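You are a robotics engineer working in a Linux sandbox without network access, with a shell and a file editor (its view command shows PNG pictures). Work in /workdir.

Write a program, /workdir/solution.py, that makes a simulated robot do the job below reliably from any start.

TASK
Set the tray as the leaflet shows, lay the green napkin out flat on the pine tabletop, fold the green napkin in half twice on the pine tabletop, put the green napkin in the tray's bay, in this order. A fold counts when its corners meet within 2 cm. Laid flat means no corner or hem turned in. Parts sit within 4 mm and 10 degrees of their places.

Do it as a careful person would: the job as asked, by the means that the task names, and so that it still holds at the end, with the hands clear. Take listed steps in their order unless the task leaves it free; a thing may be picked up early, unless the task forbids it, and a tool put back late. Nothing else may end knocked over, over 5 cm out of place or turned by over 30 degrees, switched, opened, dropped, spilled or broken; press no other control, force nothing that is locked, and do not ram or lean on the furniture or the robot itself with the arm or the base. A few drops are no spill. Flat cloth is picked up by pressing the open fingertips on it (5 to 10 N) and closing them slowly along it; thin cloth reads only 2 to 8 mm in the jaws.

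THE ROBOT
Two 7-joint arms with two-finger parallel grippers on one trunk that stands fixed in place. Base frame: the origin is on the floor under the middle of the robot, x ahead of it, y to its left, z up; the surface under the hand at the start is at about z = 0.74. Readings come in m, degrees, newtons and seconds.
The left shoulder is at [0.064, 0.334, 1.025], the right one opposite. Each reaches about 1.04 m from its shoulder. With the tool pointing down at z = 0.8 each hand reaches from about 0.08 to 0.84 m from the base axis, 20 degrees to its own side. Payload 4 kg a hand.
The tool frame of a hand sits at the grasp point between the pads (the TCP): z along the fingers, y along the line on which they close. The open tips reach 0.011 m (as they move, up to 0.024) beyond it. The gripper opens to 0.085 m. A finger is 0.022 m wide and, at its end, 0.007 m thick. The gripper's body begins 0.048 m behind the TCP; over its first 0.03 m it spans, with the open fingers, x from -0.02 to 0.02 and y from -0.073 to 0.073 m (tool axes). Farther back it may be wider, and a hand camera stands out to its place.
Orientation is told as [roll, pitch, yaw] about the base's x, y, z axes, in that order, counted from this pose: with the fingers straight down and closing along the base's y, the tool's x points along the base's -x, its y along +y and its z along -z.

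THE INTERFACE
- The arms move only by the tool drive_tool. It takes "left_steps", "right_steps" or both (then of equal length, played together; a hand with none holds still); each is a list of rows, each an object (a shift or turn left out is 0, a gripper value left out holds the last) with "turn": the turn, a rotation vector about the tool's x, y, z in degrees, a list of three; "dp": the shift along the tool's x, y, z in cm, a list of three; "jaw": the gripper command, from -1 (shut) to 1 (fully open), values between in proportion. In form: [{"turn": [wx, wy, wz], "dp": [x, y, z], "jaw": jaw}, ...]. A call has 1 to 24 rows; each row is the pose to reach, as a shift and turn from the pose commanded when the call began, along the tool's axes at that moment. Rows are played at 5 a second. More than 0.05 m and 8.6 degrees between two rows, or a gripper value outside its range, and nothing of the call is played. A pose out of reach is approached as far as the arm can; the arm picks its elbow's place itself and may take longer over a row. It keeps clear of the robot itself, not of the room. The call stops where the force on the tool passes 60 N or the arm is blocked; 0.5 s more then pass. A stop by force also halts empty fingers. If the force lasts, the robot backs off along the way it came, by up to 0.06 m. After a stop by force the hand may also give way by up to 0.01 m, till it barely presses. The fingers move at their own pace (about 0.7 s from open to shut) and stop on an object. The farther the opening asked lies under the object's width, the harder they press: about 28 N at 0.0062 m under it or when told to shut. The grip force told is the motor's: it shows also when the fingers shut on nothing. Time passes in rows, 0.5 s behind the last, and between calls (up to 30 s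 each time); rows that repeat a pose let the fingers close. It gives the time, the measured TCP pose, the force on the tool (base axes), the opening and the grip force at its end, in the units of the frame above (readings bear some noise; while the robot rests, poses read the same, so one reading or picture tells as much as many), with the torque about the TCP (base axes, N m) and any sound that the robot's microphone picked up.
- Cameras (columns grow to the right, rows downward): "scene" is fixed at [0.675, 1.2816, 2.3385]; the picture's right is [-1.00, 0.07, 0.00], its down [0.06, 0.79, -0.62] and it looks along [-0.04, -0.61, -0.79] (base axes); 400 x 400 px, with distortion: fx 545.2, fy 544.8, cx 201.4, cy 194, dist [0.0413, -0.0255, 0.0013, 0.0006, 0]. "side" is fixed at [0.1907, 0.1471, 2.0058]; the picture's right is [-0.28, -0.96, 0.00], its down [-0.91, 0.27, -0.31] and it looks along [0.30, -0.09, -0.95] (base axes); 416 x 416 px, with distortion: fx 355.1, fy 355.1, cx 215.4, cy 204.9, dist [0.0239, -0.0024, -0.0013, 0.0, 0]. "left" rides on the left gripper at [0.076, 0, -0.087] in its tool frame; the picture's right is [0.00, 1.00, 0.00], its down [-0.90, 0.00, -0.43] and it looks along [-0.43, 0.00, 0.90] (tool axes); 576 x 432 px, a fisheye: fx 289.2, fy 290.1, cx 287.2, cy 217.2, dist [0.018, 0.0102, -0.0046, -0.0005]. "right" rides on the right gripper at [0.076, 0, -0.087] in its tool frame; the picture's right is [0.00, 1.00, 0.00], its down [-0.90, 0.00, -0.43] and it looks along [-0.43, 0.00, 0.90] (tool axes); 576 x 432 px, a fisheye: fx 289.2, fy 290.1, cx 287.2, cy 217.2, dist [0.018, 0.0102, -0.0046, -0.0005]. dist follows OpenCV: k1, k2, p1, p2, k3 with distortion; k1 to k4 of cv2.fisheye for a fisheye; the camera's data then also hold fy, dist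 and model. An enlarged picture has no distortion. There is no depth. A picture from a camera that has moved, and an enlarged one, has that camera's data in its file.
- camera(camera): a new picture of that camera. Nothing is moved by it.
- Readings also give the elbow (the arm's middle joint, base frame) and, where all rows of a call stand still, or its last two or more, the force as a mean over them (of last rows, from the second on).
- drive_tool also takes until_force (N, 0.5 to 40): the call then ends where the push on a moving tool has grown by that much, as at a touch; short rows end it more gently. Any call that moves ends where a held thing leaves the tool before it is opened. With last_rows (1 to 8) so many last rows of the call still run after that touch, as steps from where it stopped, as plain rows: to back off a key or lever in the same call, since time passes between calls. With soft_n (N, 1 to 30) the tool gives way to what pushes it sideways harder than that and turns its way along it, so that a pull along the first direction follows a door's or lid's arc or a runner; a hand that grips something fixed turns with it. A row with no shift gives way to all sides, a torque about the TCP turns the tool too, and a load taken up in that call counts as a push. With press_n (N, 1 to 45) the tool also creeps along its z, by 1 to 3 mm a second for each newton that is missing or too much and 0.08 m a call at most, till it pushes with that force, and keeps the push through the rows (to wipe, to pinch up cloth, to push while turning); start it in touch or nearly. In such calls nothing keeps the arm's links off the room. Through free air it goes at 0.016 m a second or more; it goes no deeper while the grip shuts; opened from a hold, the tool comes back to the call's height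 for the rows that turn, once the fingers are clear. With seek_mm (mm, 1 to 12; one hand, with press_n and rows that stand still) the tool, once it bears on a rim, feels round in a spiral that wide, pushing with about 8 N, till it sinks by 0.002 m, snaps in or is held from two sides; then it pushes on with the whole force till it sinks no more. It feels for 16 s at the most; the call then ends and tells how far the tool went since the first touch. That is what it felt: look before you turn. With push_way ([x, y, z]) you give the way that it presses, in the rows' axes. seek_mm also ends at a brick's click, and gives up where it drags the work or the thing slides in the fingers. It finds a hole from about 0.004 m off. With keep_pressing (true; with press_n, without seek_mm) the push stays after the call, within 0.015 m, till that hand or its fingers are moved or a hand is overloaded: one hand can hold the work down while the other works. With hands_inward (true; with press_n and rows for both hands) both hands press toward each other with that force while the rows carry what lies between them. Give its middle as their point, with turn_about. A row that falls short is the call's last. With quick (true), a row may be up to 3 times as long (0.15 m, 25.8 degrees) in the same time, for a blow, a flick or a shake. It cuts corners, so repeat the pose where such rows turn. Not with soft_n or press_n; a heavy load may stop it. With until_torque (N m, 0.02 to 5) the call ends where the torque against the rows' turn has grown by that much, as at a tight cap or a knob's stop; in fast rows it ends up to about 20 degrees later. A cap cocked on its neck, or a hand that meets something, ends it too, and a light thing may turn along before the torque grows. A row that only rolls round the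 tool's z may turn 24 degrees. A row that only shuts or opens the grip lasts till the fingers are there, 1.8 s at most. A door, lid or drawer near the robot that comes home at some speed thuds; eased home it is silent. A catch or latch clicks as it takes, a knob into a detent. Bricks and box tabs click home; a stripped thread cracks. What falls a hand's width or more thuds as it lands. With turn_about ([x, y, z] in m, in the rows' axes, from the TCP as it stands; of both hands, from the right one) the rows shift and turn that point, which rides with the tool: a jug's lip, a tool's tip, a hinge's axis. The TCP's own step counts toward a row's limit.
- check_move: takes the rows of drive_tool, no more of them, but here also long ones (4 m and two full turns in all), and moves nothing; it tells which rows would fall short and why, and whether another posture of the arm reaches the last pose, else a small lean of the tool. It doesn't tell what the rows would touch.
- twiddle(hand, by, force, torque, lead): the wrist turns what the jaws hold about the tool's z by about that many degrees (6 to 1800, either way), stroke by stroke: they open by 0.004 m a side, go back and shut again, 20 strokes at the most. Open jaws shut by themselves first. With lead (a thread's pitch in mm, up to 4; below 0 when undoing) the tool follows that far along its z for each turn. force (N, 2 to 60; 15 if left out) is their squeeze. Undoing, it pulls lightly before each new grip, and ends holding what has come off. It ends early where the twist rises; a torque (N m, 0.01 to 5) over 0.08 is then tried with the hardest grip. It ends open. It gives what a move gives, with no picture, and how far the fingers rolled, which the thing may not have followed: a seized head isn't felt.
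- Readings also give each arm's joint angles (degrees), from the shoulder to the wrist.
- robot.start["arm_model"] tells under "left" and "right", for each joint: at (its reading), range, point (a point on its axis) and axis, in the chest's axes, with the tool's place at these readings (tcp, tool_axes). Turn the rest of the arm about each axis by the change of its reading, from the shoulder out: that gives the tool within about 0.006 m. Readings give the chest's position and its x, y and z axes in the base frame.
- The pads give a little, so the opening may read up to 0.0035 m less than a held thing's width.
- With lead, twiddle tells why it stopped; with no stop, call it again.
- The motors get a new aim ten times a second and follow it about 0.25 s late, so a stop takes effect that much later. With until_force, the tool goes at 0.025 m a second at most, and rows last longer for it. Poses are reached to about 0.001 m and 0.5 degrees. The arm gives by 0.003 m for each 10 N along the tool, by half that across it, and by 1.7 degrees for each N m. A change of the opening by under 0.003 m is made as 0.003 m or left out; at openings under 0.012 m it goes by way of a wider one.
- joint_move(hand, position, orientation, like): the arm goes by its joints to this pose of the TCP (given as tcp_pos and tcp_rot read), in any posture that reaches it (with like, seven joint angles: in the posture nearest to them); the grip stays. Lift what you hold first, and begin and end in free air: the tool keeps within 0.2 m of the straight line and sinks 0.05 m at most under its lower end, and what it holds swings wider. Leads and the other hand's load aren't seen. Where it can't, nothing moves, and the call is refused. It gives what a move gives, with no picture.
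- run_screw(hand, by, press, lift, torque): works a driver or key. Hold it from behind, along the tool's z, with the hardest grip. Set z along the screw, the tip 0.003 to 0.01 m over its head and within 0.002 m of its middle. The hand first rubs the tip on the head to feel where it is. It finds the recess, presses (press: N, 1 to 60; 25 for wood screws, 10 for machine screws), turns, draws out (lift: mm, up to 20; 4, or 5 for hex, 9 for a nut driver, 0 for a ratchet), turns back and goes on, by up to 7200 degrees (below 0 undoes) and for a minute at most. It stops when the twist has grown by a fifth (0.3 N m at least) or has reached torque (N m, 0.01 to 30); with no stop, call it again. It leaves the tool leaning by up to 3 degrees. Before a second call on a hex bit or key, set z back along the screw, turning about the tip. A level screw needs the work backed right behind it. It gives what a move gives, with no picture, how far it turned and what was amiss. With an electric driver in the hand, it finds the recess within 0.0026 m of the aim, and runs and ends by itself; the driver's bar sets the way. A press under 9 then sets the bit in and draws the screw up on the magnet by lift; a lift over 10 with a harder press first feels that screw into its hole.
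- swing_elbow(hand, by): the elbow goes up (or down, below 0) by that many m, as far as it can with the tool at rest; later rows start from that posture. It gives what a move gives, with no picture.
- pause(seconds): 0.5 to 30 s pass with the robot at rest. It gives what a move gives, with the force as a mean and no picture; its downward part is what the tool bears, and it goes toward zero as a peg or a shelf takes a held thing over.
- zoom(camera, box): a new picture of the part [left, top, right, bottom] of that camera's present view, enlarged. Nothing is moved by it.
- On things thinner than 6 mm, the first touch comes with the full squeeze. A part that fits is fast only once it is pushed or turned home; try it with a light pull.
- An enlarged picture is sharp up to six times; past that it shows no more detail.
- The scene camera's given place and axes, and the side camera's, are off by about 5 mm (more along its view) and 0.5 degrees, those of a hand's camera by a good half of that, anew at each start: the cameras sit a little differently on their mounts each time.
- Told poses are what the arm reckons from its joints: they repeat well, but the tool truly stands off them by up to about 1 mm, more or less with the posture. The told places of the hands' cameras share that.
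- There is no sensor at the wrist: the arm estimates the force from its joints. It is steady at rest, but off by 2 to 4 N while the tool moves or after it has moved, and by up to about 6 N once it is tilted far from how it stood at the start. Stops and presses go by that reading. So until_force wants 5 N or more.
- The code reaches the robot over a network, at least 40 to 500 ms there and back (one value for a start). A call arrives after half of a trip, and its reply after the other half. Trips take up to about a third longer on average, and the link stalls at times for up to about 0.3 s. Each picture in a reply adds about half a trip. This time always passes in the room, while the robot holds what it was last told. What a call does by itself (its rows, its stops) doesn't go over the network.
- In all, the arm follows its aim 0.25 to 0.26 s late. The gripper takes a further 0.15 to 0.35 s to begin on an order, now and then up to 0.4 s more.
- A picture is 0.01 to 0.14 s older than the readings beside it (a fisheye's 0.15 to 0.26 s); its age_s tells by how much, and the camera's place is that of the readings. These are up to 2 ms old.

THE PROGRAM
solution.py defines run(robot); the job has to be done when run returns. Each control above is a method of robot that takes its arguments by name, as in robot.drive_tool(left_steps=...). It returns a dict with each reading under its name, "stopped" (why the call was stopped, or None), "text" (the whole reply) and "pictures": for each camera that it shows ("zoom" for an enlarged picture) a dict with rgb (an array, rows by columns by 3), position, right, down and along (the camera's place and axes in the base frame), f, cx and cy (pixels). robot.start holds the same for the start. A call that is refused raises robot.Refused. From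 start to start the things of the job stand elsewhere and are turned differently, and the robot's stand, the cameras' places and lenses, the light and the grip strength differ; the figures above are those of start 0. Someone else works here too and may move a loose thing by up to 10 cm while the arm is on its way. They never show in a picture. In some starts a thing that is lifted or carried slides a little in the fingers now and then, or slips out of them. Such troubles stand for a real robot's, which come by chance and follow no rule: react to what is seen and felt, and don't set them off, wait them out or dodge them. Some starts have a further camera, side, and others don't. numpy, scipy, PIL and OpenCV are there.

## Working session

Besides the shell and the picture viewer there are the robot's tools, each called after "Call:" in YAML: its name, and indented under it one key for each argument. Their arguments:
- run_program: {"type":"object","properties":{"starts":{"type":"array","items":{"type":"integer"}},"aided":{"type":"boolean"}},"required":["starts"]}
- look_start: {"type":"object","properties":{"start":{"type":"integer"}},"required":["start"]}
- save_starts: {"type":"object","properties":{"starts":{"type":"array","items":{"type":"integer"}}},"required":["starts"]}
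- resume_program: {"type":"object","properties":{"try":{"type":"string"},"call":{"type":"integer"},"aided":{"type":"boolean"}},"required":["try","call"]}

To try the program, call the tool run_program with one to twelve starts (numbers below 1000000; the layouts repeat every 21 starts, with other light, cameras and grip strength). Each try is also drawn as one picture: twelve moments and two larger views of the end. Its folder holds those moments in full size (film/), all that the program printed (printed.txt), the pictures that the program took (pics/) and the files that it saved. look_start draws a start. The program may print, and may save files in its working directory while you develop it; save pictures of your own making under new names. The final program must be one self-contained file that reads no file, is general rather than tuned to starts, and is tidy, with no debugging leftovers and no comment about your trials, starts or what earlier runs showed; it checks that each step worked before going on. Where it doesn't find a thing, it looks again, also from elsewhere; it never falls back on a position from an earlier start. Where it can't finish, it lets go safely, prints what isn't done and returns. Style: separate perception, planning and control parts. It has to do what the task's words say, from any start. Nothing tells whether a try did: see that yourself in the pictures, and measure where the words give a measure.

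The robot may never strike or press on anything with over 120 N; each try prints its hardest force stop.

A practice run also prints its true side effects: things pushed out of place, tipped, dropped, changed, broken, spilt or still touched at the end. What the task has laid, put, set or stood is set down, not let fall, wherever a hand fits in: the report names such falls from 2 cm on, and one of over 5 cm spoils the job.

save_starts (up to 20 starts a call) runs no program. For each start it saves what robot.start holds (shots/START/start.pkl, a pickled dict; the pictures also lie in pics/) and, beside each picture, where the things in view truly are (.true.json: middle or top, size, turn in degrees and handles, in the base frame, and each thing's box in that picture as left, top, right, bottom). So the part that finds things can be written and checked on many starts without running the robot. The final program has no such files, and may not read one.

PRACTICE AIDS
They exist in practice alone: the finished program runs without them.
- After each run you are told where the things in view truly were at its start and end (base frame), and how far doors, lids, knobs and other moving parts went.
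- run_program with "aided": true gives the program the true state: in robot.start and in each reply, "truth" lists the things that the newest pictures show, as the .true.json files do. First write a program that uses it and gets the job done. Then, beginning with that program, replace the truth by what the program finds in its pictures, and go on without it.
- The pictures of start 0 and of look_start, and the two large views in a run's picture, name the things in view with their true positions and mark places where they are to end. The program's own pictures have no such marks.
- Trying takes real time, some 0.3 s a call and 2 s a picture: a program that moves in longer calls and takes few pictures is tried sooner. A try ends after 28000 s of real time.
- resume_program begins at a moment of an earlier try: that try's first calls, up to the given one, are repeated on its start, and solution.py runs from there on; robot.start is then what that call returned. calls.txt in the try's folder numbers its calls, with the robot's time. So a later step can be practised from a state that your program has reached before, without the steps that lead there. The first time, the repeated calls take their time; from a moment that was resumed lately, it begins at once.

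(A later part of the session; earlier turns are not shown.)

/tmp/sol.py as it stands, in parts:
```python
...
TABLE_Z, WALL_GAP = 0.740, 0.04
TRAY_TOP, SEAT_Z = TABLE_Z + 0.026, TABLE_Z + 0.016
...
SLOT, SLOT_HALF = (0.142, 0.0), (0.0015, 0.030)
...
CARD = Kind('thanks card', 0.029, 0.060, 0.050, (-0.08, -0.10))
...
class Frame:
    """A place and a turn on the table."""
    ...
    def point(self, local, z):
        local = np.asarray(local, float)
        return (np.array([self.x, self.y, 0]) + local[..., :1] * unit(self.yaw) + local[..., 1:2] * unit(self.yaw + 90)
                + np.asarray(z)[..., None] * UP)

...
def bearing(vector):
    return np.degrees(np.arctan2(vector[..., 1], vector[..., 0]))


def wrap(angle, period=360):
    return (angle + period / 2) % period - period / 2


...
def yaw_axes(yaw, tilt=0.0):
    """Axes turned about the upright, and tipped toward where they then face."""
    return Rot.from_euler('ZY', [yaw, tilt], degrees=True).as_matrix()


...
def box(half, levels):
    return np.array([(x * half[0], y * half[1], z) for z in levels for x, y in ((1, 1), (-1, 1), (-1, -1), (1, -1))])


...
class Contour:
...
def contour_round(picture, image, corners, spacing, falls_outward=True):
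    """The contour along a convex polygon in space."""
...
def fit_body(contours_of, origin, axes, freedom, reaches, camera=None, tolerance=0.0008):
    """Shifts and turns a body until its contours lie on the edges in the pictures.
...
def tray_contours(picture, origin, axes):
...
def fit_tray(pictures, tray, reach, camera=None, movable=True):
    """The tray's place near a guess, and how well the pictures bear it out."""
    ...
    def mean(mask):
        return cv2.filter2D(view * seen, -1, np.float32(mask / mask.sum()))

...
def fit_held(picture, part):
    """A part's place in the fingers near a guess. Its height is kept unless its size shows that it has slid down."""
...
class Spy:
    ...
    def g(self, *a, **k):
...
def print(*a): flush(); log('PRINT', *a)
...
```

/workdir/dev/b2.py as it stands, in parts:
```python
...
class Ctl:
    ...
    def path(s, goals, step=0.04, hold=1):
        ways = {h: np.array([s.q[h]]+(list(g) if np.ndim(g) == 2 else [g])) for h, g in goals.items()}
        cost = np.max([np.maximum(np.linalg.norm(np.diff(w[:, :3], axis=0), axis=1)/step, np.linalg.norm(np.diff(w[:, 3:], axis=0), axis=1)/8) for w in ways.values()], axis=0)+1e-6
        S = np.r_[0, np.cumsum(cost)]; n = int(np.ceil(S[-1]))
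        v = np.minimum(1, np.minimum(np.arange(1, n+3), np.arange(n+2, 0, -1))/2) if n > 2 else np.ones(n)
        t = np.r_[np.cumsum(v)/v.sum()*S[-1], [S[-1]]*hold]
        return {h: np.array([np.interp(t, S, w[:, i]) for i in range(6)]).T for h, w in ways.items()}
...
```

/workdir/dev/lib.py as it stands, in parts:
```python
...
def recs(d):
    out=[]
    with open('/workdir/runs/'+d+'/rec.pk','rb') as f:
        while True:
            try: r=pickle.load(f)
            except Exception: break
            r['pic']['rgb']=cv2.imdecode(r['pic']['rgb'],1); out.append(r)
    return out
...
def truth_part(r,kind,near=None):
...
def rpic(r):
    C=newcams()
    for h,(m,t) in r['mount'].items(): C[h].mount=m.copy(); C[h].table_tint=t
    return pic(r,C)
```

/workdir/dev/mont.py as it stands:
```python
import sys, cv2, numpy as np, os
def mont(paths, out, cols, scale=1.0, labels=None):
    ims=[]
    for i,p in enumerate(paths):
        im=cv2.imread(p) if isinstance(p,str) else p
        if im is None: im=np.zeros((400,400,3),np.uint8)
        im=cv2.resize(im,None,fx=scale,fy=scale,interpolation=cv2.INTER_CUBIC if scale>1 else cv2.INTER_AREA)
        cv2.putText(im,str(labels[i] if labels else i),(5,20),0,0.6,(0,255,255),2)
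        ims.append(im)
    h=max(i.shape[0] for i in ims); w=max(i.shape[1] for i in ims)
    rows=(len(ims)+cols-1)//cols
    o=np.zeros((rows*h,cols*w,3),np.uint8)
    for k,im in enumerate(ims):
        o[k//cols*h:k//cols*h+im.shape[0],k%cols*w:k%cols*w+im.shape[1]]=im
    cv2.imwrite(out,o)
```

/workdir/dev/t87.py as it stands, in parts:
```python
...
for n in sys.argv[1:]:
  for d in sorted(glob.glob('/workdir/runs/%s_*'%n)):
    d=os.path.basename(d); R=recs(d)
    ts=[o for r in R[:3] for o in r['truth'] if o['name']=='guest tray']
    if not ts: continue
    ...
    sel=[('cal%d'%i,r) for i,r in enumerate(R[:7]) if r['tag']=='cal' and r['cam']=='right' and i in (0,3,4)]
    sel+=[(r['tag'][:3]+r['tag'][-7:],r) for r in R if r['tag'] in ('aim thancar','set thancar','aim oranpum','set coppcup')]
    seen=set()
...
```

```bash
cd /workdir; sed -n 130,260p src/p3_parts.py; cat src/r1_arms.py; grep -h "thancar" runs/04[1-9]*/log.txt runs/050*/log.txt | grep -o "g[-0-9]*/[-0-9]*/.*" | cut -c1-210 | grep " z.* z"
```

```text
    cells = Frame(*centre[:2], 0).point(grid((-half - reach, half + reach), (-half - reach, half + reach), cell), centre[2])
    view, seen = picture.sample(picture.likeness(tint), cells), picture.sees(cells)
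    offsets = grid((-reach, reach + cell / 2), (-reach, reach + cell / 2), cell)

    def mean(mask):
        return cv2.filter2D(view * seen, -1, np.float32(mask / mask.sum()))

    scores = [template(mean, *np.moveaxis(Frame(0, 0, turn).local(offsets), -1, 0)) for turn in turns]
    score, best = np.max(scores, axis=0) * seen * (abs(cells - centre)[..., :2].max(-1) < half), np.argmax(scores, axis=0)
    peaks = zip(*np.nonzero((score == ndimage.maximum_filter(score, 15)) & (score > 0.25)))
    return [(cells[peak], turns[best[peak]], score[peak]) for peak in peaks]


def edge_on_template(mean, x, y):
    line, short = abs(x) < 0.0016, abs(y) < 0.027
    flanks = [mean(short & (abs(x - side) < 0.0016)) for side in (-0.006, 0.006)]
    return mean(line & short) - mean(line & (abs(y) > 0.033) & (abs(y) < 0.043)) - np.minimum(*flanks)


def disc_template(radius):
    return lambda mean, x, y: mean(np.hypot(x, y) < radius) - mean(abs(np.hypot(x, y) - radius - 0.006) < 0.004)


def oblong_template(half_length, half_width):
    def template(mean, x, y):
        outside = np.maximum(abs(x) - half_length, abs(y) - half_width)
        return mean(outside < 0) - mean(abs(outside - 0.004) < 0.003)
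    return template


def spot_parts(picture, kind, centre, half):
    """Parts of a kind that a picture shows standing within a level square, the surest first."""
    if kind is CARD:
        top, turns, template = CARD.height, np.r_[-90:90:6], edge_on_template
    else:
        top, turns, template = max(kind.profile)[1], [0], disc_template(max(kind.profile)[0])
    found = []
    for point, turn, _ in matches(picture, kind.tint, centre + top * UP, half, turns, template):
        part = fit_standing(picture, Part(kind, point - top * UP, yaw_axes(turn)), 0.008)
        in_view = picture.sees(part.points(shape_of(kind))).mean()
        if kind is CANDLE and top_signs(picture, replace(part, kind=WHITE_PUMPKIN, foot=part.foot + 0.03 * UP)) > 1:
            continue
        if part.support * in_view > (0.8 if kind is CARD else 0.63) and stands(picture, part):
            found.append(replace(part, support=part.support * in_view))
    return sorted(found, key=lambda part: -part.support)


def spot_toppled(picture, kind, centre, half, tray):
    """Parts of a kind that lie on their side on the table or in the tray, the surest first."""
    length, tint, slews = (JAR_HEIGHT, JAR_TINT, np.r_[-16:17:4]) if kind in (SALT, PEPPER) else (kind.height, kind.tint, [0])
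    turns, template = ([0], disc_template(kind.radius)) if kind.grooves else (np.r_[0:180:6], oblong_template(length / 2, kind.radius))
    found = []
    for level in (TABLE_Z, BAY_Z, TRAY_TOP):
        for point, turn, score in matches(picture, tint, np.r_[centre[:2], level + kind.radius], half, turns, template):
            floor = floor_at(tray.local(point), kind)
            if score < 0.5 or level != (TRAY_TOP if floor == SEAT_Z else floor):
                continue
            if kind.grooves:
                lies = ways_to_lie(pumpkin_lie(picture, kind, point))
            else:
                lies = [Part(kind, point - unit(yaw) * length / 2, yaw_axes(yaw, 90)) for yaw in turn + np.r_[slews, np.add(slews, 180)]]
            signs = [top_signs(picture, lie) for lie in lies]
            part = lies[int(signs[0] < 1) if lies[0].tilt < 72 else np.argmax(signs)]
            if part.toppled and (kind is CUP or kind.grooves or max(signs) > 0.8):
                found.append(replace(part, support=score))
    return sorted(found, key=lambda part: -part.support)


def spot_all(picture, centre, half):
    """All parts that stand within a square on the table. Kinds that others can be taken for come first."""
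    found = []
    for kind in (CUP, ORANGE_PUMPKIN, SALT, CANDLE, WHITE_PUMPKIN, CARD):
        for part in spot_parts(picture, kind, np.r_[centre[:2], CARD_FOOT if kind is CARD else TABLE_Z], half):
            if apart(part, found):
                found.append(replace(part, kind=PEPPER) if kind is SALT and shaker_brightness(picture, part) < -0.35 else part)
    return found


def spot_in_tray(picture, kind, centre, half, tray):
    """Parts of a kind that stand on the tray, in its bay or in one of its seats."""
    found = []
    for level in (SEAT_Z, TRAY_TOP, BAY_Z):
        for part in spot_parts(picture, kind, np.r_[centre[:2], level], half):
            if floor_at(tray.local(part.foot), kind) == level and apart(part, found):
                found.append(part)
    return found


def apart(part, others):
    return all(norm((part.middle - other.middle)[:2]) > 0.025 for other in others)


def floor_at(spot, kind):
    """The height of what a part of a kind stands on, at a spot given in the tray's axes."""
    if (abs(spot) > TRAY_HALF + 0.005).any():
        return TABLE_Z
    if (abs(spot - BAY_CENTRE) < BAY_HALF).all():
        return BAY_Z
    seats = [(*SLOT, CARD.radius + 0.002)] if kind is CARD else WELLS
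    return SEAT_Z if any(norm(spot - (x, y)) < radius - kind.radius + 0.003 for x, y, radius in seats) else TRAY_TOP


def fit_held(picture, part):
    """A part's place in the fingers near a guess. Its height is kept unless its size shows that it has slid down."""
    turning = [0, 1.5, 4] if part.kind is CARD else [0, 0, 0]
    fits = [fit_part(picture, replace(part, foot=part.foot - slide * UP), [0.002, 0.002, 0.01, *turning], 0.004)
            for slide in (0, 0.007, 0.014, 0.021)]
    fitted = max(fits, key=lambda fit: fit.support + 3 * fit.foot[2])
    if fitted.foot[2] > part.foot[2] - 0.003:
        fitted = fit_part(picture, part, [0.002, 0.002, 0, *turning], 0.004)
    return replace(fitted, axes=yaw_axes(fitted.yaw))


def fit_seated(picture, place, tray):
    """The part that shows in a seat, and whether it sits there as it should. The card has some play in its slot."""
    goal, fits = place.part(tray), []
    for lean in (0, -5, 5) if goal.kind is CARD else (0,):
        guess = replace(goal, axes=yaw_axes(goal.yaw, lean))
        part = fit_part(picture, guess, [0.005, 0.005, 0, 0, 0, 5 * (goal.kind is CARD)], 0.004, place.rim - place.floor)
        if part.kind.grooves:
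            part = replace(part, axes=yaw_axes(pumpkin_turn(picture, part, goal.yaw)))
        part = replace(part, support=part.support * stands(picture, part))
        shows = part.support > (0.75 if goal.kind in (CARD, CUP) else 0.5)
        fits.append((part, shows and norm(part.foot - goal.foot) < 0.0035 and abs(wrap(part.yaw - goal.yaw)) < 7))
    return max(fits, key=lambda fit: (fit[1], fit[0].support))


# ======================================================================================================
# Control
# ======================================================================================================

class Arms:
    """Moves the hands through poses and takes pictures with their cameras."""

    def __init__(self, robot):
        self.robot = robot
        self.reading = robot.start
        self.heading = dict.fromkeys(HANDS, 0.0)
        self.camera = {hand: Camera(np.zeros(6)) for hand in HANDS}

    def call(self, control, **arguments):
        try:
            return getattr(self.robot, control)(**arguments)
        except self.robot.Refused as refusal:
            raise Trouble(f'{control} was refused: {refusal}') from None

    def pose(self, hand):
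        axes = Rot.from_euler('xyz', self.reading[hand + '_tcp_rot'], degrees=True).as_matrix() * [-1, 1, -1]
        return pose_of(self.reading[hand + '_tcp_pos'], axes, self.heading[hand])

    def gap(self, hand):
        return self.reading[hand + '_finger_gap']

    def grips(self, hand):
        return self.reading[hand + '_grasp_force'] > 12

    def stopped(self):
        return self.reading['stopped'] or ''

    def lost(self):
        return 'held thing' in self.stopped()

    def play(self, paths, gap=None, **options):
        """Plays rows of poses, in as many calls as they need, up to the first stop."""
        base = {hand: self.pose(hand) for hand in paths}
        jaw = {} if gap is None else {'jaw': float(np.clip(2 * gap / FULL_GAP - 1, -1, 1))}
        count = len(next(iter(paths.values())))
        for rows in np.array_split(np.arange(count), -(-count // 24)):
            steps = {}
            for hand, path in paths.items():
                back = tool_axes(base[hand]).T
                steps[hand + '_steps'] = [
                    dict(dp=(100 * back @ (path[row][:3] - base[hand][:3])).tolist(),
                         turn=Rot.from_matrix(back @ tool_axes(path[row])).as_rotvec(degrees=True).tolist(), **jaw)
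                    for row in rows]
                self.heading[hand] = (base[hand][3] + path[rows[-1]][3]) / 2
                base[hand] = path[rows[-1]]
            self.reading = self.call('drive_tool', **steps, **options)
            for hand in paths:
                self.heading[hand] = self.pose(hand)[3]
                if options:
                    base[hand] = self.pose(hand)
            if self.stopped() or any(norm((self.pose(hand) - base[hand])[:3]) > 0.02 for hand in paths):
                break

    def move(self, goals, gap=None, step=0.04, hold=0, **options):
        """Takes hands through poses: {hand: pose or poses}, or a list of such with one pose a hand. It ends early,
        without complaint, at a touch that the options ask for or, unless a gap is set, where a held thing is lost."""
        if isinstance(goals, list):
            goals = {hand: [goal[hand] for goal in goals] for hand in goals[0]}
        goals = {hand: np.atleast_2d(goal) for hand, goal in goals.items()}
        paths = smooth_paths({hand: self.pose(hand) for hand in goals}, goals, step, hold)
        for _ in range(4):
            self.play(paths, gap, **options)
            if gap is None or not self.lost():
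                break
            done = np.argmin(sum(norm((path - self.pose(hand)) / [1, 1, 1, 300, 300, 300]) for hand, path in paths.items()))
            paths = {hand: path[done:] for hand, path in paths.items()}
        for hand, goal in goals.items():
            if norm((self.pose(hand) - goal[-1])[:3]) > 0.015 and not (options or self.lost()):
                raise Trouble(f'the {hand} hand fell short of its goal: {self.stopped() or "out of reach"}')

    def shift(self, hands, offset, **options):
        self.move({hand: shifted(self.pose(hand), offset) for hand in hands}, **options)

    def wait(self, hands, rows, gap=None, **options):
        self.play({hand: [self.pose(hand)] * rows for hand in hands}, gap, **options)

    def shut(self, hands):
        for rows in (3, 1, 1, 1):
            self.wait(hands, rows, 0.0)
            if not self.stopped() and all(self.grips(hand) for hand in hands):
                return

    def reseat(self, hand, q):
        """Goes to a pose in free air by the joints, so that the elbow ends up and the wrist unwound; failing that, in a line."""
        turn = Rot.from_matrix(tool_axes(q) * [-1, 1, -1]).as_euler('xyz', degrees=True)
        try:
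            self.reading = self.call('joint_move', hand=hand, position=q[:3].tolist(), orientation=turn.tolist(),
                                     like=posture(hand, q)[0].tolist())
            self.heading[hand] = q[3]
        except Trouble:
            self.move({hand: q}, hold=1)
            self.raise_elbow(hand)

    def raise_elbow(self, hand, tolerance=0.06):
        if norm(self.reading[hand + '_elbow'] - elbow_of(hand, self.pose(hand))) > tolerance:
            self.reading = self.call('swing_elbow', hand=hand, by=0.2)

    def look(self, hand):
        return self._picture(hand, self.call('camera', camera=hand)['pictures'][hand])

    def zoom(self, hand, points):
        """An enlarged picture of the part of the hand camera's view that holds the points."""
        axes = tool_axes(self.pose(hand)) @ CAMERA_AXES
        view = self._picture(hand, {**self.robot.start['pictures'][hand], **dict(zip(('right', 'down', 'along'), axes.T))})
        pixels = view.project(np.reshape(points, (-1, 3)))
        half = np.clip(np.ptp(pixels, axis=0).max() / 2, 20, view.height / 2)
        middle = np.clip((pixels.min(0) + pixels.max(0)) / 2, half, [view.width - half, view.height - half])
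        return self._picture(hand, self.call('zoom', camera=hand, box=np.r_[middle - half, middle + half].tolist())['pictures']['zoom'])

    def _picture(self, hand, data):
        return Picture(data, self.camera[hand], self.pose(hand)[:3], self.gap(hand))
g53/-28/36  gap 0.002  h40/47/50 T [1.3, -1.2] -0.0 aim [0.1, -0.1] 0.3 1.0 [0, -1, -1, 0] z7.8 z9.2 T [0.2, 0.0] -0.1 aim [0.1, -0.2] -0.2 1.0 [0, -2, 0, 0] z-0.1 T [-1.4, 1.8] -0.1 seen 1.0 [0, 0] 0 set [-1, 
g-6/-10/5  gap 0.058  h40/49/50 T [-0.1, 0.5] -0.1 aim [-0.5, -0.6] -0.4 1.0 [-2, -1, -1, 0] z9.1 z9.9 T [-0.5, -0.0] 0.1 aim [-0.1, -0.1] 0.1 1.0 [-2, -1, 0, 0] z-0.1 T [-0.1, -0.2] -0.1 seen 0.94 [2, 0] 1 set
g-23/-10/23  gap 0.0579  h40/47/51 T [-1.3, 1.2] 0.6 aim [-0.2, -1.1] -0.2 1.0 [-3, -1, 0, 0] z9.4 z9.8 T [-0.7, -1.5] -0.2 aim [0.1, 0.1] 0.1 1.0 [-3, -1, 0, 0] z-0.0 T [1.7, 0.9] -0.2 seen 1.0 [0, 0] 0 set [-
g1/-20/-1  gap 0.0581  h40/47/55 T [-0.3, 0.4] -0.0 aim [-0.3, -0.1] -0.2 1.0 [-2, 0, 0, 0] z8.1 z9.9 T [-0.0, -0.1] 0.0 aim [0.2, 0.0] 0.0 1.0 [-2, -1, 0, 0] z-0.0 T [0.1, 0.1] 0.0 seen 1.0 [1, 0] 0 set [-1, 0
g-6/0/6  gap 0.0581  h40/53/80 T [0.1, 0.1] 0.1 aim [-0.5, -0.5] -0.3 1.0 [-1, 0, 0, 0] z9.1 z9.7 T [0.1, 0.1] 0.0 aim [0.3, -0.1] -0.2 1.0 [0, 1, 0, 0] z7.8 z9.3 z-0.0 T [0.4, -0.0] 0.0 seen 1.0 [0, 0] 1 set [
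g0/-10/0  gap 0.058  h40/48/51 T [-1.6, 1.0] 0.8 aim [-0.3, 0.4] -0.1 1.0 [-2, 1, 0, 0] z9.1 z10.0 T [-0.6, -1.0] -0.1 aim [0.1, -0.0] 0.0 1.0 [-2, 1, 0, 0] z-0.1 T [1.7, 0.6] -0.1 seen 1.0 [0, -1] 0 set [-1, 2
g34/-28/-34  gap 0.0581  h40/46/50 T [-0.3, 1.5] 0.0 aim [0.3, -0.2] 0.2 1.0 [-1, -1, 0, 0] z9.0 z9.7 T [-0.2, -1.1] 0.1 aim [-0.2, -0.0] -0.2 1.0 [-2, -1, 0, 0] z8.6 z8.5 z0.0 T [0.6, 0.2] -0.1 seen 0.91 [3, -
g-2/-10/2  gap 0.0581  h40/46/51 T [0.2, -0.1] 0.2 aim [-0.6, -0.4] 0.0 1.0 [-1, 0, -1, 0] z7.9 z9.1 T [-0.0, -0.2] 0.1 aim [-0.0, -0.1] 0.1 1.0 [-1, -1, 0, 0] z0.0 T [-0.1, 0.3] 0.1 seen 1.0 [0, 0] 0 set [-1, 
g-36/-20/35  gap 0.058  h40/47/50 T [-0.9, 0.9] -0.0 aim [0.2, 0.1] -0.2 1.0 [-2, 0, 0, 0] z8.6 z10.0 T [0.2, -0.2] 0.0 aim [-0.0, -0.1] 0.0 1.0 [-3, 0, 0, 0] z-0.0 T [0.5, 0.0] -0.0 seen 1.0 [0, 0] 0 set [-1, 
g5/0/-5  gap 0.058  h40/47/51 T [-0.6, -0.0] 0.0 aim [-0.2, -0.4] 0.4 1.0 [-2, -1, 0, 0] z8.6 z10.1 T [0.5, -0.0] 0.1 aim [0.1, -0.1] -0.6 1.0 [-1, -1, 0, 0] z0.0 T [-0.5, 0.3] -0.1 seen 1.0 [1, 0] 0 set [-2, -
g8/0/-8  gap 0.058  h40/46/51 T [0.1, 2.3] 0.2 aim [-0.2, -0.3] 0.7 0.99 [-4, -1, -1, 1] z8.7 z9.2 T [-2.4, -3.6] -1.6 aim [0.6, 0.5] -0.6 1.0 [-3, -1, 0, 1] z9.9 z9.8 z10.2 z9.6 z9.9 z9.8 z10.1 h50/41/50 LOST 
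```

```bash
cd /workdir/dev; cat > t88.py <<'E'
from lib import *
def refit(p,T,spot,fz=.004,starts=(0,)):
    res=[]
    for z0 in starts:
        o,a,s=fit_body(lambda *pl: tray_contours(p,*pl),T.point((0,0),TABLE_Z+z0),yaw_axes(T.yaw),np.array([.02,.02,fz,0,0,5]),np.r_[np.geomspace(.006,0.002,5),.0015,.0015])
        res.append((s,o,a))
    s,o,a=max(res,key=lambda r:r[0])
    sight=o+a@[*spot,TRAY_TOP-TABLE_Z]-p.position
    dz=o[2]-TABLE_Z
    o=o-sight*dz/sight[2]
    return Frame(*o[:2],bearing(a[:,0])),s,dz
def slotfit(p,T):
    def cs(o,a): return [contour_round(p,p.shade/.2,o+(box(SLOT_HALF,[0]))@a.T,.0007,False)]
    o,a,s=fit_body(cs,T.point(SLOT,TRAY_TOP),yaw_axes(T.yaw),np.array([.002,.002,0,0,0,1]),[.002,.0015,.0015])
    return Frame(*(o-a@[*SLOT,0])[:2],bearing(a[:,0])),s
out=[]
for n in sys.argv[1:]:
  for d in sorted(glob.glob('/workdir/runs/%s_*'%n)):
    d=os.path.basename(d)
    if not os.path.exists('/workdir/runs/'+d+'/rec.pk'): continue
    R=recs(d)
    for k,r in enumerate(R):
        if r['tag']!='aim thancar': continue
        ts=[o for o in r['truth'] if o['name']=='guest tray']; c=truth_part(r,CARD)
        if not ts or c is None: continue
        T=Frame(*ts[0]['centre'][:2],0); p=rpic(r)
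        card=fit_held(p,replace(c,foot=c.foot+[-.001,0,0],axes=yaw_axes(wrap(c.yaw,180))))
        e=card.foot-c.foot; T0=replace(T,x=T.x-.001)
        a,sa=fit_tray([p],T0,.006); b,sb,dz=refit(p,T0,SLOT); b2,sb2,dz2=refit(p,T0,SLOT,starts=(-.002,.003)); s,ss=slotfit(p,b2)
        row=[[*((g.point(SLOT,0)-T.point(SLOT,0))-e)[:2]*1000,g.yaw] for g in (a,b,b2,s)]
        out.append(row); print(d,k,'z%d'%(1000*(c.foot[2]-TRAY_TOP)),*[np.round(x,1).tolist() for x in row],'dz %.1f %.1f'%(dz*1000,dz2*1000),'%.2f %.2f %.2f %.2f'%(sa,sb,sb2,ss),flush=True)
out=np.array(out); print(np.round(out.mean(0),2).tolist(),np.round(out.std(0),2).tolist(),sep='\n')
E
time python t88.py 041 043 044 049 050
```

```text
041_start406 46 z24 [0.2, 0.7, 0.3] [0.6, 0.6, 0.2] [0.7, 0.5, 0.2] [0.3, 0.8, 0.3] dz 1.5 1.6 0.54 0.65 0.65 0.84
041_start410 40 z24 [0.5, -2.9, 0.2] [0.4, -2.8, 0.1] [0.4, -2.8, 0.1] [1.9, -2.6, -0.0] dz -0.5 -0.4 0.85 0.84 0.85 0.55
043_start2104 28 z23 [-0.2, -0.2, -0.5] [-1.6, -0.1, -0.7] [-1.6, -0.1, -0.7] [-0.2, -0.1, -0.5] dz -2.5 -2.6 0.53 0.51 0.52 0.58
043_start2108 28 z24 [-0.5, 0.8, -0.3] [-0.2, 0.8, -0.2] [-0.1, 0.8, -0.2] [-0.4, 0.8, -0.1] dz 2.0 2.0 0.48 0.63 0.63 0.77
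043_start2110 28 z24 [0.0, -0.8, 0.1] [0.5, -0.6, 0.1] [0.6, -0.6, 0.1] [0.0, -0.6, 0.1] dz 1.5 1.6 0.48 0.59 0.59 0.64
043_start2111 29 z24 [1.2, -0.6, -0.0] [1.3, -0.4, 0.0] [1.3, -0.4, 0.0] [1.9, -0.1, -0.1] dz -0.8 -0.7 0.78 0.73 0.76 0.13
043_start2111 30 z0 [0.8, -0.2, -0.1] [0.9, -0.1, -0.0] [0.9, -0.1, -0.0] [0.7, -0.1, -0.0] dz -0.3 -0.1 0.85 0.91 0.90 1.00
043_start2114 32 z23 [0.7, 0.5, -0.1] [1.0, 0.5, -0.1] [1.0, 0.5, -0.1] [0.6, 1.0, 0.0] dz 0.7 0.7 0.54 0.59 0.59 0.57
043_start2114 33 z0 [-0.9, -0.4, 0.4] [-1.1, -0.0, -0.1] [-1.1, -0.0, -0.1] [-1.2, -0.6, -0.0] dz -1.7 -1.8 0.47 0.54 0.55 0.49
043_start2115 28 z24 [0.4, -0.6, 0.1] [0.9, -0.5, 0.1] [0.9, -0.5, 0.1] [0.5, -0.5, 0.1] dz 2.0 2.0 0.44 0.59 0.59 0.65
043_start2116 28 z25 [-0.3, -1.8, 0.5] [0.4, -0.8, 0.0] [0.4, -0.8, 0.0] [0.4, -0.8, 0.1] dz 2.0 2.0 0.36 0.51 0.52 0.81
043_start2117 32 z23 [-0.5, 1.1, 0.6] [0.1, 0.2, -0.0] [0.2, 0.2, -0.0] [-0.1, 0.4, 0.1] dz 2.0 2.1 0.47 0.54 0.55 0.55
043_start2117 33 z0 [-1.1, -0.7, -0.2] [-0.9, -0.7, -0.2] [0.2, -0.7, -0.2] [0.4, -0.2, -0.2] dz -1.1 -5.5 0.48 0.46 0.50 0.76
043_start2118 28 z24 [0.4, 0.1, -0.0] [0.2, -0.3, -0.1] [0.2, -0.3, -0.1] [0.2, -0.1, 0.1] dz 1.8 1.8 0.71 0.76 0.76 0.75
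043_start2118 29 z0 [0.5, 0.6, 0.0] [0.2, 0.1, -0.1] [0.2, 0.1, -0.1] [0.3, 0.1, 0.0] dz 2.6 2.4 0.71 0.82 0.82 0.99
043_start2119 32 z23 [0.0, 0.4, 0.1] [0.1, 0.4, 0.1] [0.1, 0.4, 0.1] [-0.1, 0.2, 0.1] dz 1.5 1.5 0.57 0.51 0.52 0.84
043_start2120 28 z25 [0.3, 0.4, 0.1] [0.5, 0.2, -0.0] [0.5, 0.2, -0.0] [0.5, 0.3, 0.0] dz 0.8 0.8 0.54 0.60 0.60 0.98
043_start2120 29 z0 [0.2, -0.3, 0.0] [0.2, -0.3, -0.0] [0.2, -0.3, -0.0] [0.3, -0.4, -0.0] dz 0.8 0.7 0.58 0.60 0.60 0.68
043_start2128 36 z25 [-0.0, 0.9, 0.8] [0.8, 0.1, 0.1] [0.8, 0.1, 0.1] [0.5, 0.1, 0.2] dz 2.0 2.1 0.50 0.64 0.65 0.97
043_start2128 37 z0 [-0.9, -0.5, -0.1] [-0.8, -0.5, -0.1] [0.6, -0.3, 0.1] [0.5, -0.6, -0.0] dz -0.5 2.3 0.53 0.52 0.60 0.66
049_start2231 28 z23 [0.7, 0.4, 0.0] [0.1, -0.2, -0.0] [0.2, -0.2, -0.0] [0.0, 0.1, 0.1] dz 3.0 2.8 0.70 0.74 0.74 0.60
049_start2231 29 z0 [0.5, -0.6, 0.1] [0.1, -0.4, 0.0] [0.2, -0.5, 0.0] [0.2, -0.3, 0.1] dz 2.2 2.1 0.72 0.73 0.73 0.52
049_start2232 27 z19 [0.3, -0.4, 0.2] [0.7, -0.5, 0.1] [0.7, -0.5, 0.1] [0.4, -0.3, 0.3] dz 1.4 1.4 0.52 0.60 0.60 1.00
049_start2232 28 z0 [0.6, 0.0, 0.1] [-0.6, -0.2, 0.1] [-0.6, -0.2, 0.1] [0.7, -0.3, 0.1] dz -1.8 -1.9 0.53 0.55 0.55 0.56
049_start2233 33 z22 [0.7, -0.2, 0.1] [0.8, -0.1, 0.1] [0.8, -0.1, 0.1] [0.3, 0.1, 0.3] dz 1.1 1.0 0.63 0.64 0.64 1.00
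049_start2235 29 z23 [-0.3, -0.2, 0.1] [-0.0, -0.2, 0.1] [-0.0, -0.2, 0.1] [-0.3, -0.5, 0.1] dz 1.0 1.0 0.58 0.58 0.58 0.98
049_start2237 29 z25 [0.5, -3.0, -0.0] [0.4, -3.0, -0.0] [0.4, -3.0, -0.0] [1.2, -2.4, -0.1] dz -0.1 -0.1 0.84 0.82 0.83 0.08
049_start2238 28 z24 [0.3, 0.5, 0.0] [0.6, 0.2, -0.2] [0.6, 0.2, -0.2] [0.5, 0.3, -0.2] dz 1.1 1.1 0.47 0.54 0.55 1.00
049_start2239 28 z24 [0.2, 0.5, -0.0] [-0.0, 0.0, -0.1] [-0.0, 0.1, -0.1] [-0.2, 0.2, 0.1] dz 1.5 1.4 0.67 0.74 0.74 0.55
049_start2239 29 z0 [1.1, 0.3, 0.0] [0.8, -0.2, -0.0] [0.8, -0.2, -0.0] [0.9, -0.4, -0.1] dz 2.2 2.1 0.70 0.75 0.76 0.85
049_start2242 28 z23 [-0.3, 0.9, 0.3] [0.2, 0.3, 0.0] [0.2, 0.3, 0.0] [-0.1, 0.3, 0.1] dz 1.8 1.8 0.41 0.51 0.51 1.00
049_start2243 29 z24 [0.2, 0.3, 0.4] [0.8, 0.4, 0.5] [0.8, 0.4, 0.5] [0.3, 0.6, 0.5] dz 2.0 2.0 0.44 0.58 0.58 0.63
049_start2245 32 z24 [0.5, 0.5, 0.1] [-0.9, 0.2, 0.0] [0.7, 0.5, 0.1] [0.4, 0.7, 0.1] dz -3.7 1.7 0.46 0.44 0.47 0.54
049_start2246 33 z24 [0.5, 0.6, 0.1] [0.6, 0.9, 0.0] [0.6, 0.9, 0.1] [0.6, 1.0, 0.1] dz 1.1 1.1 0.53 0.57 0.57 1.00
050_start2228 36 z22 [0.1, -0.4, -0.0] [-0.1, -0.8, -0.0] [-0.0, -0.7, -0.0] [-0.5, 0.0, 0.0] dz 0.9 0.8 0.77 0.77 0.78 0.51
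050_start2231 28 z22 [-0.1, 1.2, -0.0] [-0.5, 0.6, -0.1] [-0.5, 0.5, -0.1] [-0.5, 0.3, -0.1] dz 2.4 2.6 0.63 0.71 0.71 0.50
050_start2238 28 z23 [-0.3, 0.1, 0.0] [-0.0, -0.1, -0.1] [-0.0, -0.1, -0.1] [-0.0, 0.0, -0.1] dz 0.9 0.9 0.50 0.54 0.54 1.00
050_start2242 27 z24 [0.2, -0.7, 0.2] [0.6, -0.4, -0.0] [0.6, -0.4, -0.0] [0.5, -0.4, 0.1] dz 1.9 1.9 0.40 0.51 0.51 1.00
050_start2247 32 z23 [-0.2, 0.0, 0.0] [0.1, 0.2, -0.1] [0.1, 0.2, -0.1] [-0.0, 0.2, -0.0] dz 1.2 1.2 0.48 0.52 0.53 1.00
050_start2247 33 z0 [-0.4, 0.0, 0.1] [-0.3, 0.1, -0.0] [-0.3, 0.1, -0.0] [-0.0, -0.1, -0.1] dz 1.4 1.3 0.50 0.57 0.57 0.99
050_start2248 36 z25 [-0.3, 1.8, 0.7] [0.6, 1.3, -0.0] [0.6, 1.3, -0.0] [0.1, 1.4, 0.0] dz 2.9 2.8 0.48 0.60 0.60 0.96
050_start2250 28 z24 [0.7, -0.7, -0.1] [0.6, -1.1, -0.2] [0.6, -1.1, -0.2] [0.3, -1.6, -0.0] dz 1.6 1.7 0.61 0.71 0.72 0.52
050_start2251 28 z23 [-0.2, -0.0, 0.1] [0.4, -0.1, 0.2] [0.4, -0.1, 0.2] [-0.1, -0.1, 0.3] dz 1.3 1.3 0.51 0.54 0.55 1.00
050_start2255 29 z24 [-0.2, 0.0, 0.1] [0.1, 0.0, 0.1] [0.1, 0.0, 0.1] [-0.3, 0.2, 0.2] dz 1.1 1.1 0.51 0.57 0.58 0.54
050_start2257 29 z25 [1.0, 1.1, 0.2] [0.4, -0.6, -0.0] [0.5, -0.6, -0.0] [0.6, -0.4, -0.0] dz 3.3 3.3 0.33 0.58 0.59 0.98
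050_start2257 30 z0 [1.3, -2.7, -0.3] [0.3, -0.6, -0.1] [0.3, -0.6, -0.1] [0.7, -0.7, -0.1] dz 3.1 3.1 0.43 0.61 0.62 0.88
050_start2261 28 z24 [-0.3, -0.8, -0.0] [-1.9, -0.8, -0.1] [0.2, -0.8, -0.1] [-0.1, -0.5, 0.0] dz -2.8 1.5 0.46 0.50 0.57 0.54
[[0.16, -0.1, 0.1], [0.16, -0.2, -0.02], [0.29, -0.2, -0.01], [0.27, -0.12, 0.04]]
[[0.53, 0.97, 0.24], [0.65, 0.74, 0.15], [0.51, 0.75, 0.15], [0.54, 0.74, 0.16]]
real	1m1.909s
user	1m0.198s
sys	0m1.367s
```

```bash
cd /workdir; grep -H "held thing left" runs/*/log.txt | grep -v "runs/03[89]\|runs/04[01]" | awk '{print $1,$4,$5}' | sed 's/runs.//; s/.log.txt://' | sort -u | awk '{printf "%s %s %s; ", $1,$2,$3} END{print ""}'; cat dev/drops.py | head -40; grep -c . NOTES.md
```

```text
007_start12apex l:[0.6181, 0.3282,; 007_start33apex l:[0.6152, 0.3294,; 007_start54apex l:[0.6092, 0.3402,; 008_start42end l:[0.6303, 0.3391,; 008_start42short 0.0091 0.794; 008_start42short 0.3321 0.794; 008_start63end l:[0.6382, 0.3339,; 008_start63short 0.0181 0.776; 008_start63short 0.3231 0.776; 009_start19pinched l:[0.4647, 0.2554,; 009_start6pinched l:[0.5568, 0.1578,; 012_start82short 0.5393 0.1025; 012_start82short 0.5481 0.412; 013_start2pinched l: z; 013_start33short 0.486 -0.029; 013_start33short 0.487 0.228; 013_start52short 0.484 0.174; 013_start52short 0.486 0.427; 013_start82short 0.529 0.093; 013_start82short 0.539 0.394; 020_start2grab (0.0015, 24.7)]; 027_start8 held whitpum; 027_start8 pre coppcup; 031_start213 stopped in; 032_start12 second_fold stopped; 033_start222 lay_flat stopped; 033_start222 second_fold stopped; 033_start225 pick coppcup; 033_start225 stopped in; 033_start229 stopped in; 034_start217 lay_flat stopped; 034_start227 second_fold stopped; 034_start228 put_in_bay stopped; 034_start228 second_fold stopped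; 035_start231 put_in_bay stopped; 035_start231 stopped in; 035_start232 put_in_bay stopped; 035_start232 second_fold stopped; 035_start237 stopped in; 035_start238 lay_flat stopped; 035_start240 second_fold stopped; 035_start243 second_fold stopped; 036_start306 end0 peppsha; 043_start2104 carry saltsha; 043_start2104 second_fold stopped; 043_start2111 lay_flat stopped; 043_start2111 second_fold stopped; 043_start2115 second_fold stopped; 043_start2116 lay_flat stopped; 043_start2116 put_in_bay stopped; 043_start2116 second_fold stopped; 043_start2128 carry votican; 043_start2128 first_fold stopped; 043_start2128 lay_flat stopped; 043_start2128 put_in_bay stopped; 043_start2128 second_fold stopped; 044_start2129 second_fold stopped; 044_start2134 put_in_bay stopped; 044_start2134 second_fold stopped; 044_start2140 put_in_bay stopped; 044_start2140 second_fold stopped; 046_start2142 second_fold stopped; 046_start2143 hem stopped; 046_start2143 second_fold stopped; 046_start2144 second_fold stopped; 046_start2146 lay_flat stopped; 046_start2148 put_in_bay stopped; 046_start2149 put_in_bay stopped; 046_start2149 second_fold stopped; 046_start2152 second_fold stopped; 047_start2157 second_fold stopped; 047_start2171 put_in_bay stopped; 047_start2171 second_fold stopped; 047_start2175 second_fold stopped; 047_start2191 second_fold stopped; 048_start2213 lay_flat stopped; 048_start2213 put_in_bay stopped; 049_start2242 put_in_bay stopped; 049_start2242 second_fold stopped; 049_start2245 carry coppcup; 049_start2245 carry whitpum; 049_start2245 lost coppcup; 050_start2238 put_in_bay stopped; 050_start2238 second_fold stopped; 050_start2245 carry votican; 

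# ---- lets parts topple on their way, to practise the recovery ----
RNG = np.random.default_rng(startno()); DROPPED = set(); _carry = TrayJob.carry
WHICH = set(RNG.permutation([0, 1, 2, 3, 5, 6, 5, 6, 7, 8])[:6])
def _drop(s):
    b, a, k, n = s.bench, s.arms, s.place.kind, len(s.bench.filled)
    if n in DROPPED or n not in WHICH: return _carry(s)
    DROPPED.add(n); q0 = a.pose('right'); src = b.tray.local(q0[:3]); solids = b.solids()
    for i in range(4000):
        if i % 400 == 0: az = RNG.uniform(-180, 180)
        loc = src+(np.array(s.place.spot[:2])-src)*RNG.uniform(0, 1)+RNG.uniform(-.05, .05, 2); z = floor_at(loc, k); z = TRAY_TOP if z == SEAT_Z else z
        sign = RNG.choice([-1, 1]); h = wrap(az+(sign < 0)*180); tilt = sign*(RNG.uniform(62, 68) if k is CUP else RNG.uniform(40, 50))
        q = pose(b.tray.point(loc, z), h, (s.grasp.pitch+tilt)*unit(h)); q[2] += z+.01-in_room(s.held, q).points(hull_of(k))[:, 2].min(); hull = in_room(s.held, q).points(hull_of(k))
        if max(arm_strain('right', shifted(q, r*UP)) for r in (0, .1)) < .9 and clearance('right', q, hand_points(s.grasp.open_gap), solids) > .01 and min(o.distance(hull).min() for o in solids[5:]) > .02 and min(o.distance(hull).min() for o in solids) > .004: break
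    else: note('nospot'); return _carry(s)
    a.shift(['right'], .11*UP); a.move({'right': [np.r_[(a.pose('right')[:2]+q[:2])/2, .92, a.pose('right')[3:]], np.r_[q[:2], .92, q[3:]], q]}, step=.03, hold=1)
    a.wait(['right'], 4, s.grasp.open_gap); a.shift(['right'], .1*UP, gap=s.grasp.open_gap); a.wait(['right'], 3, 0.0); note('DROP az%d' % az)
    return False
TrayJob.carry = _drop
_tr = TrayJob.run
def _only(s): _tr(s); raise Trouble('tray done')
TrayJob.run = _only
50
```

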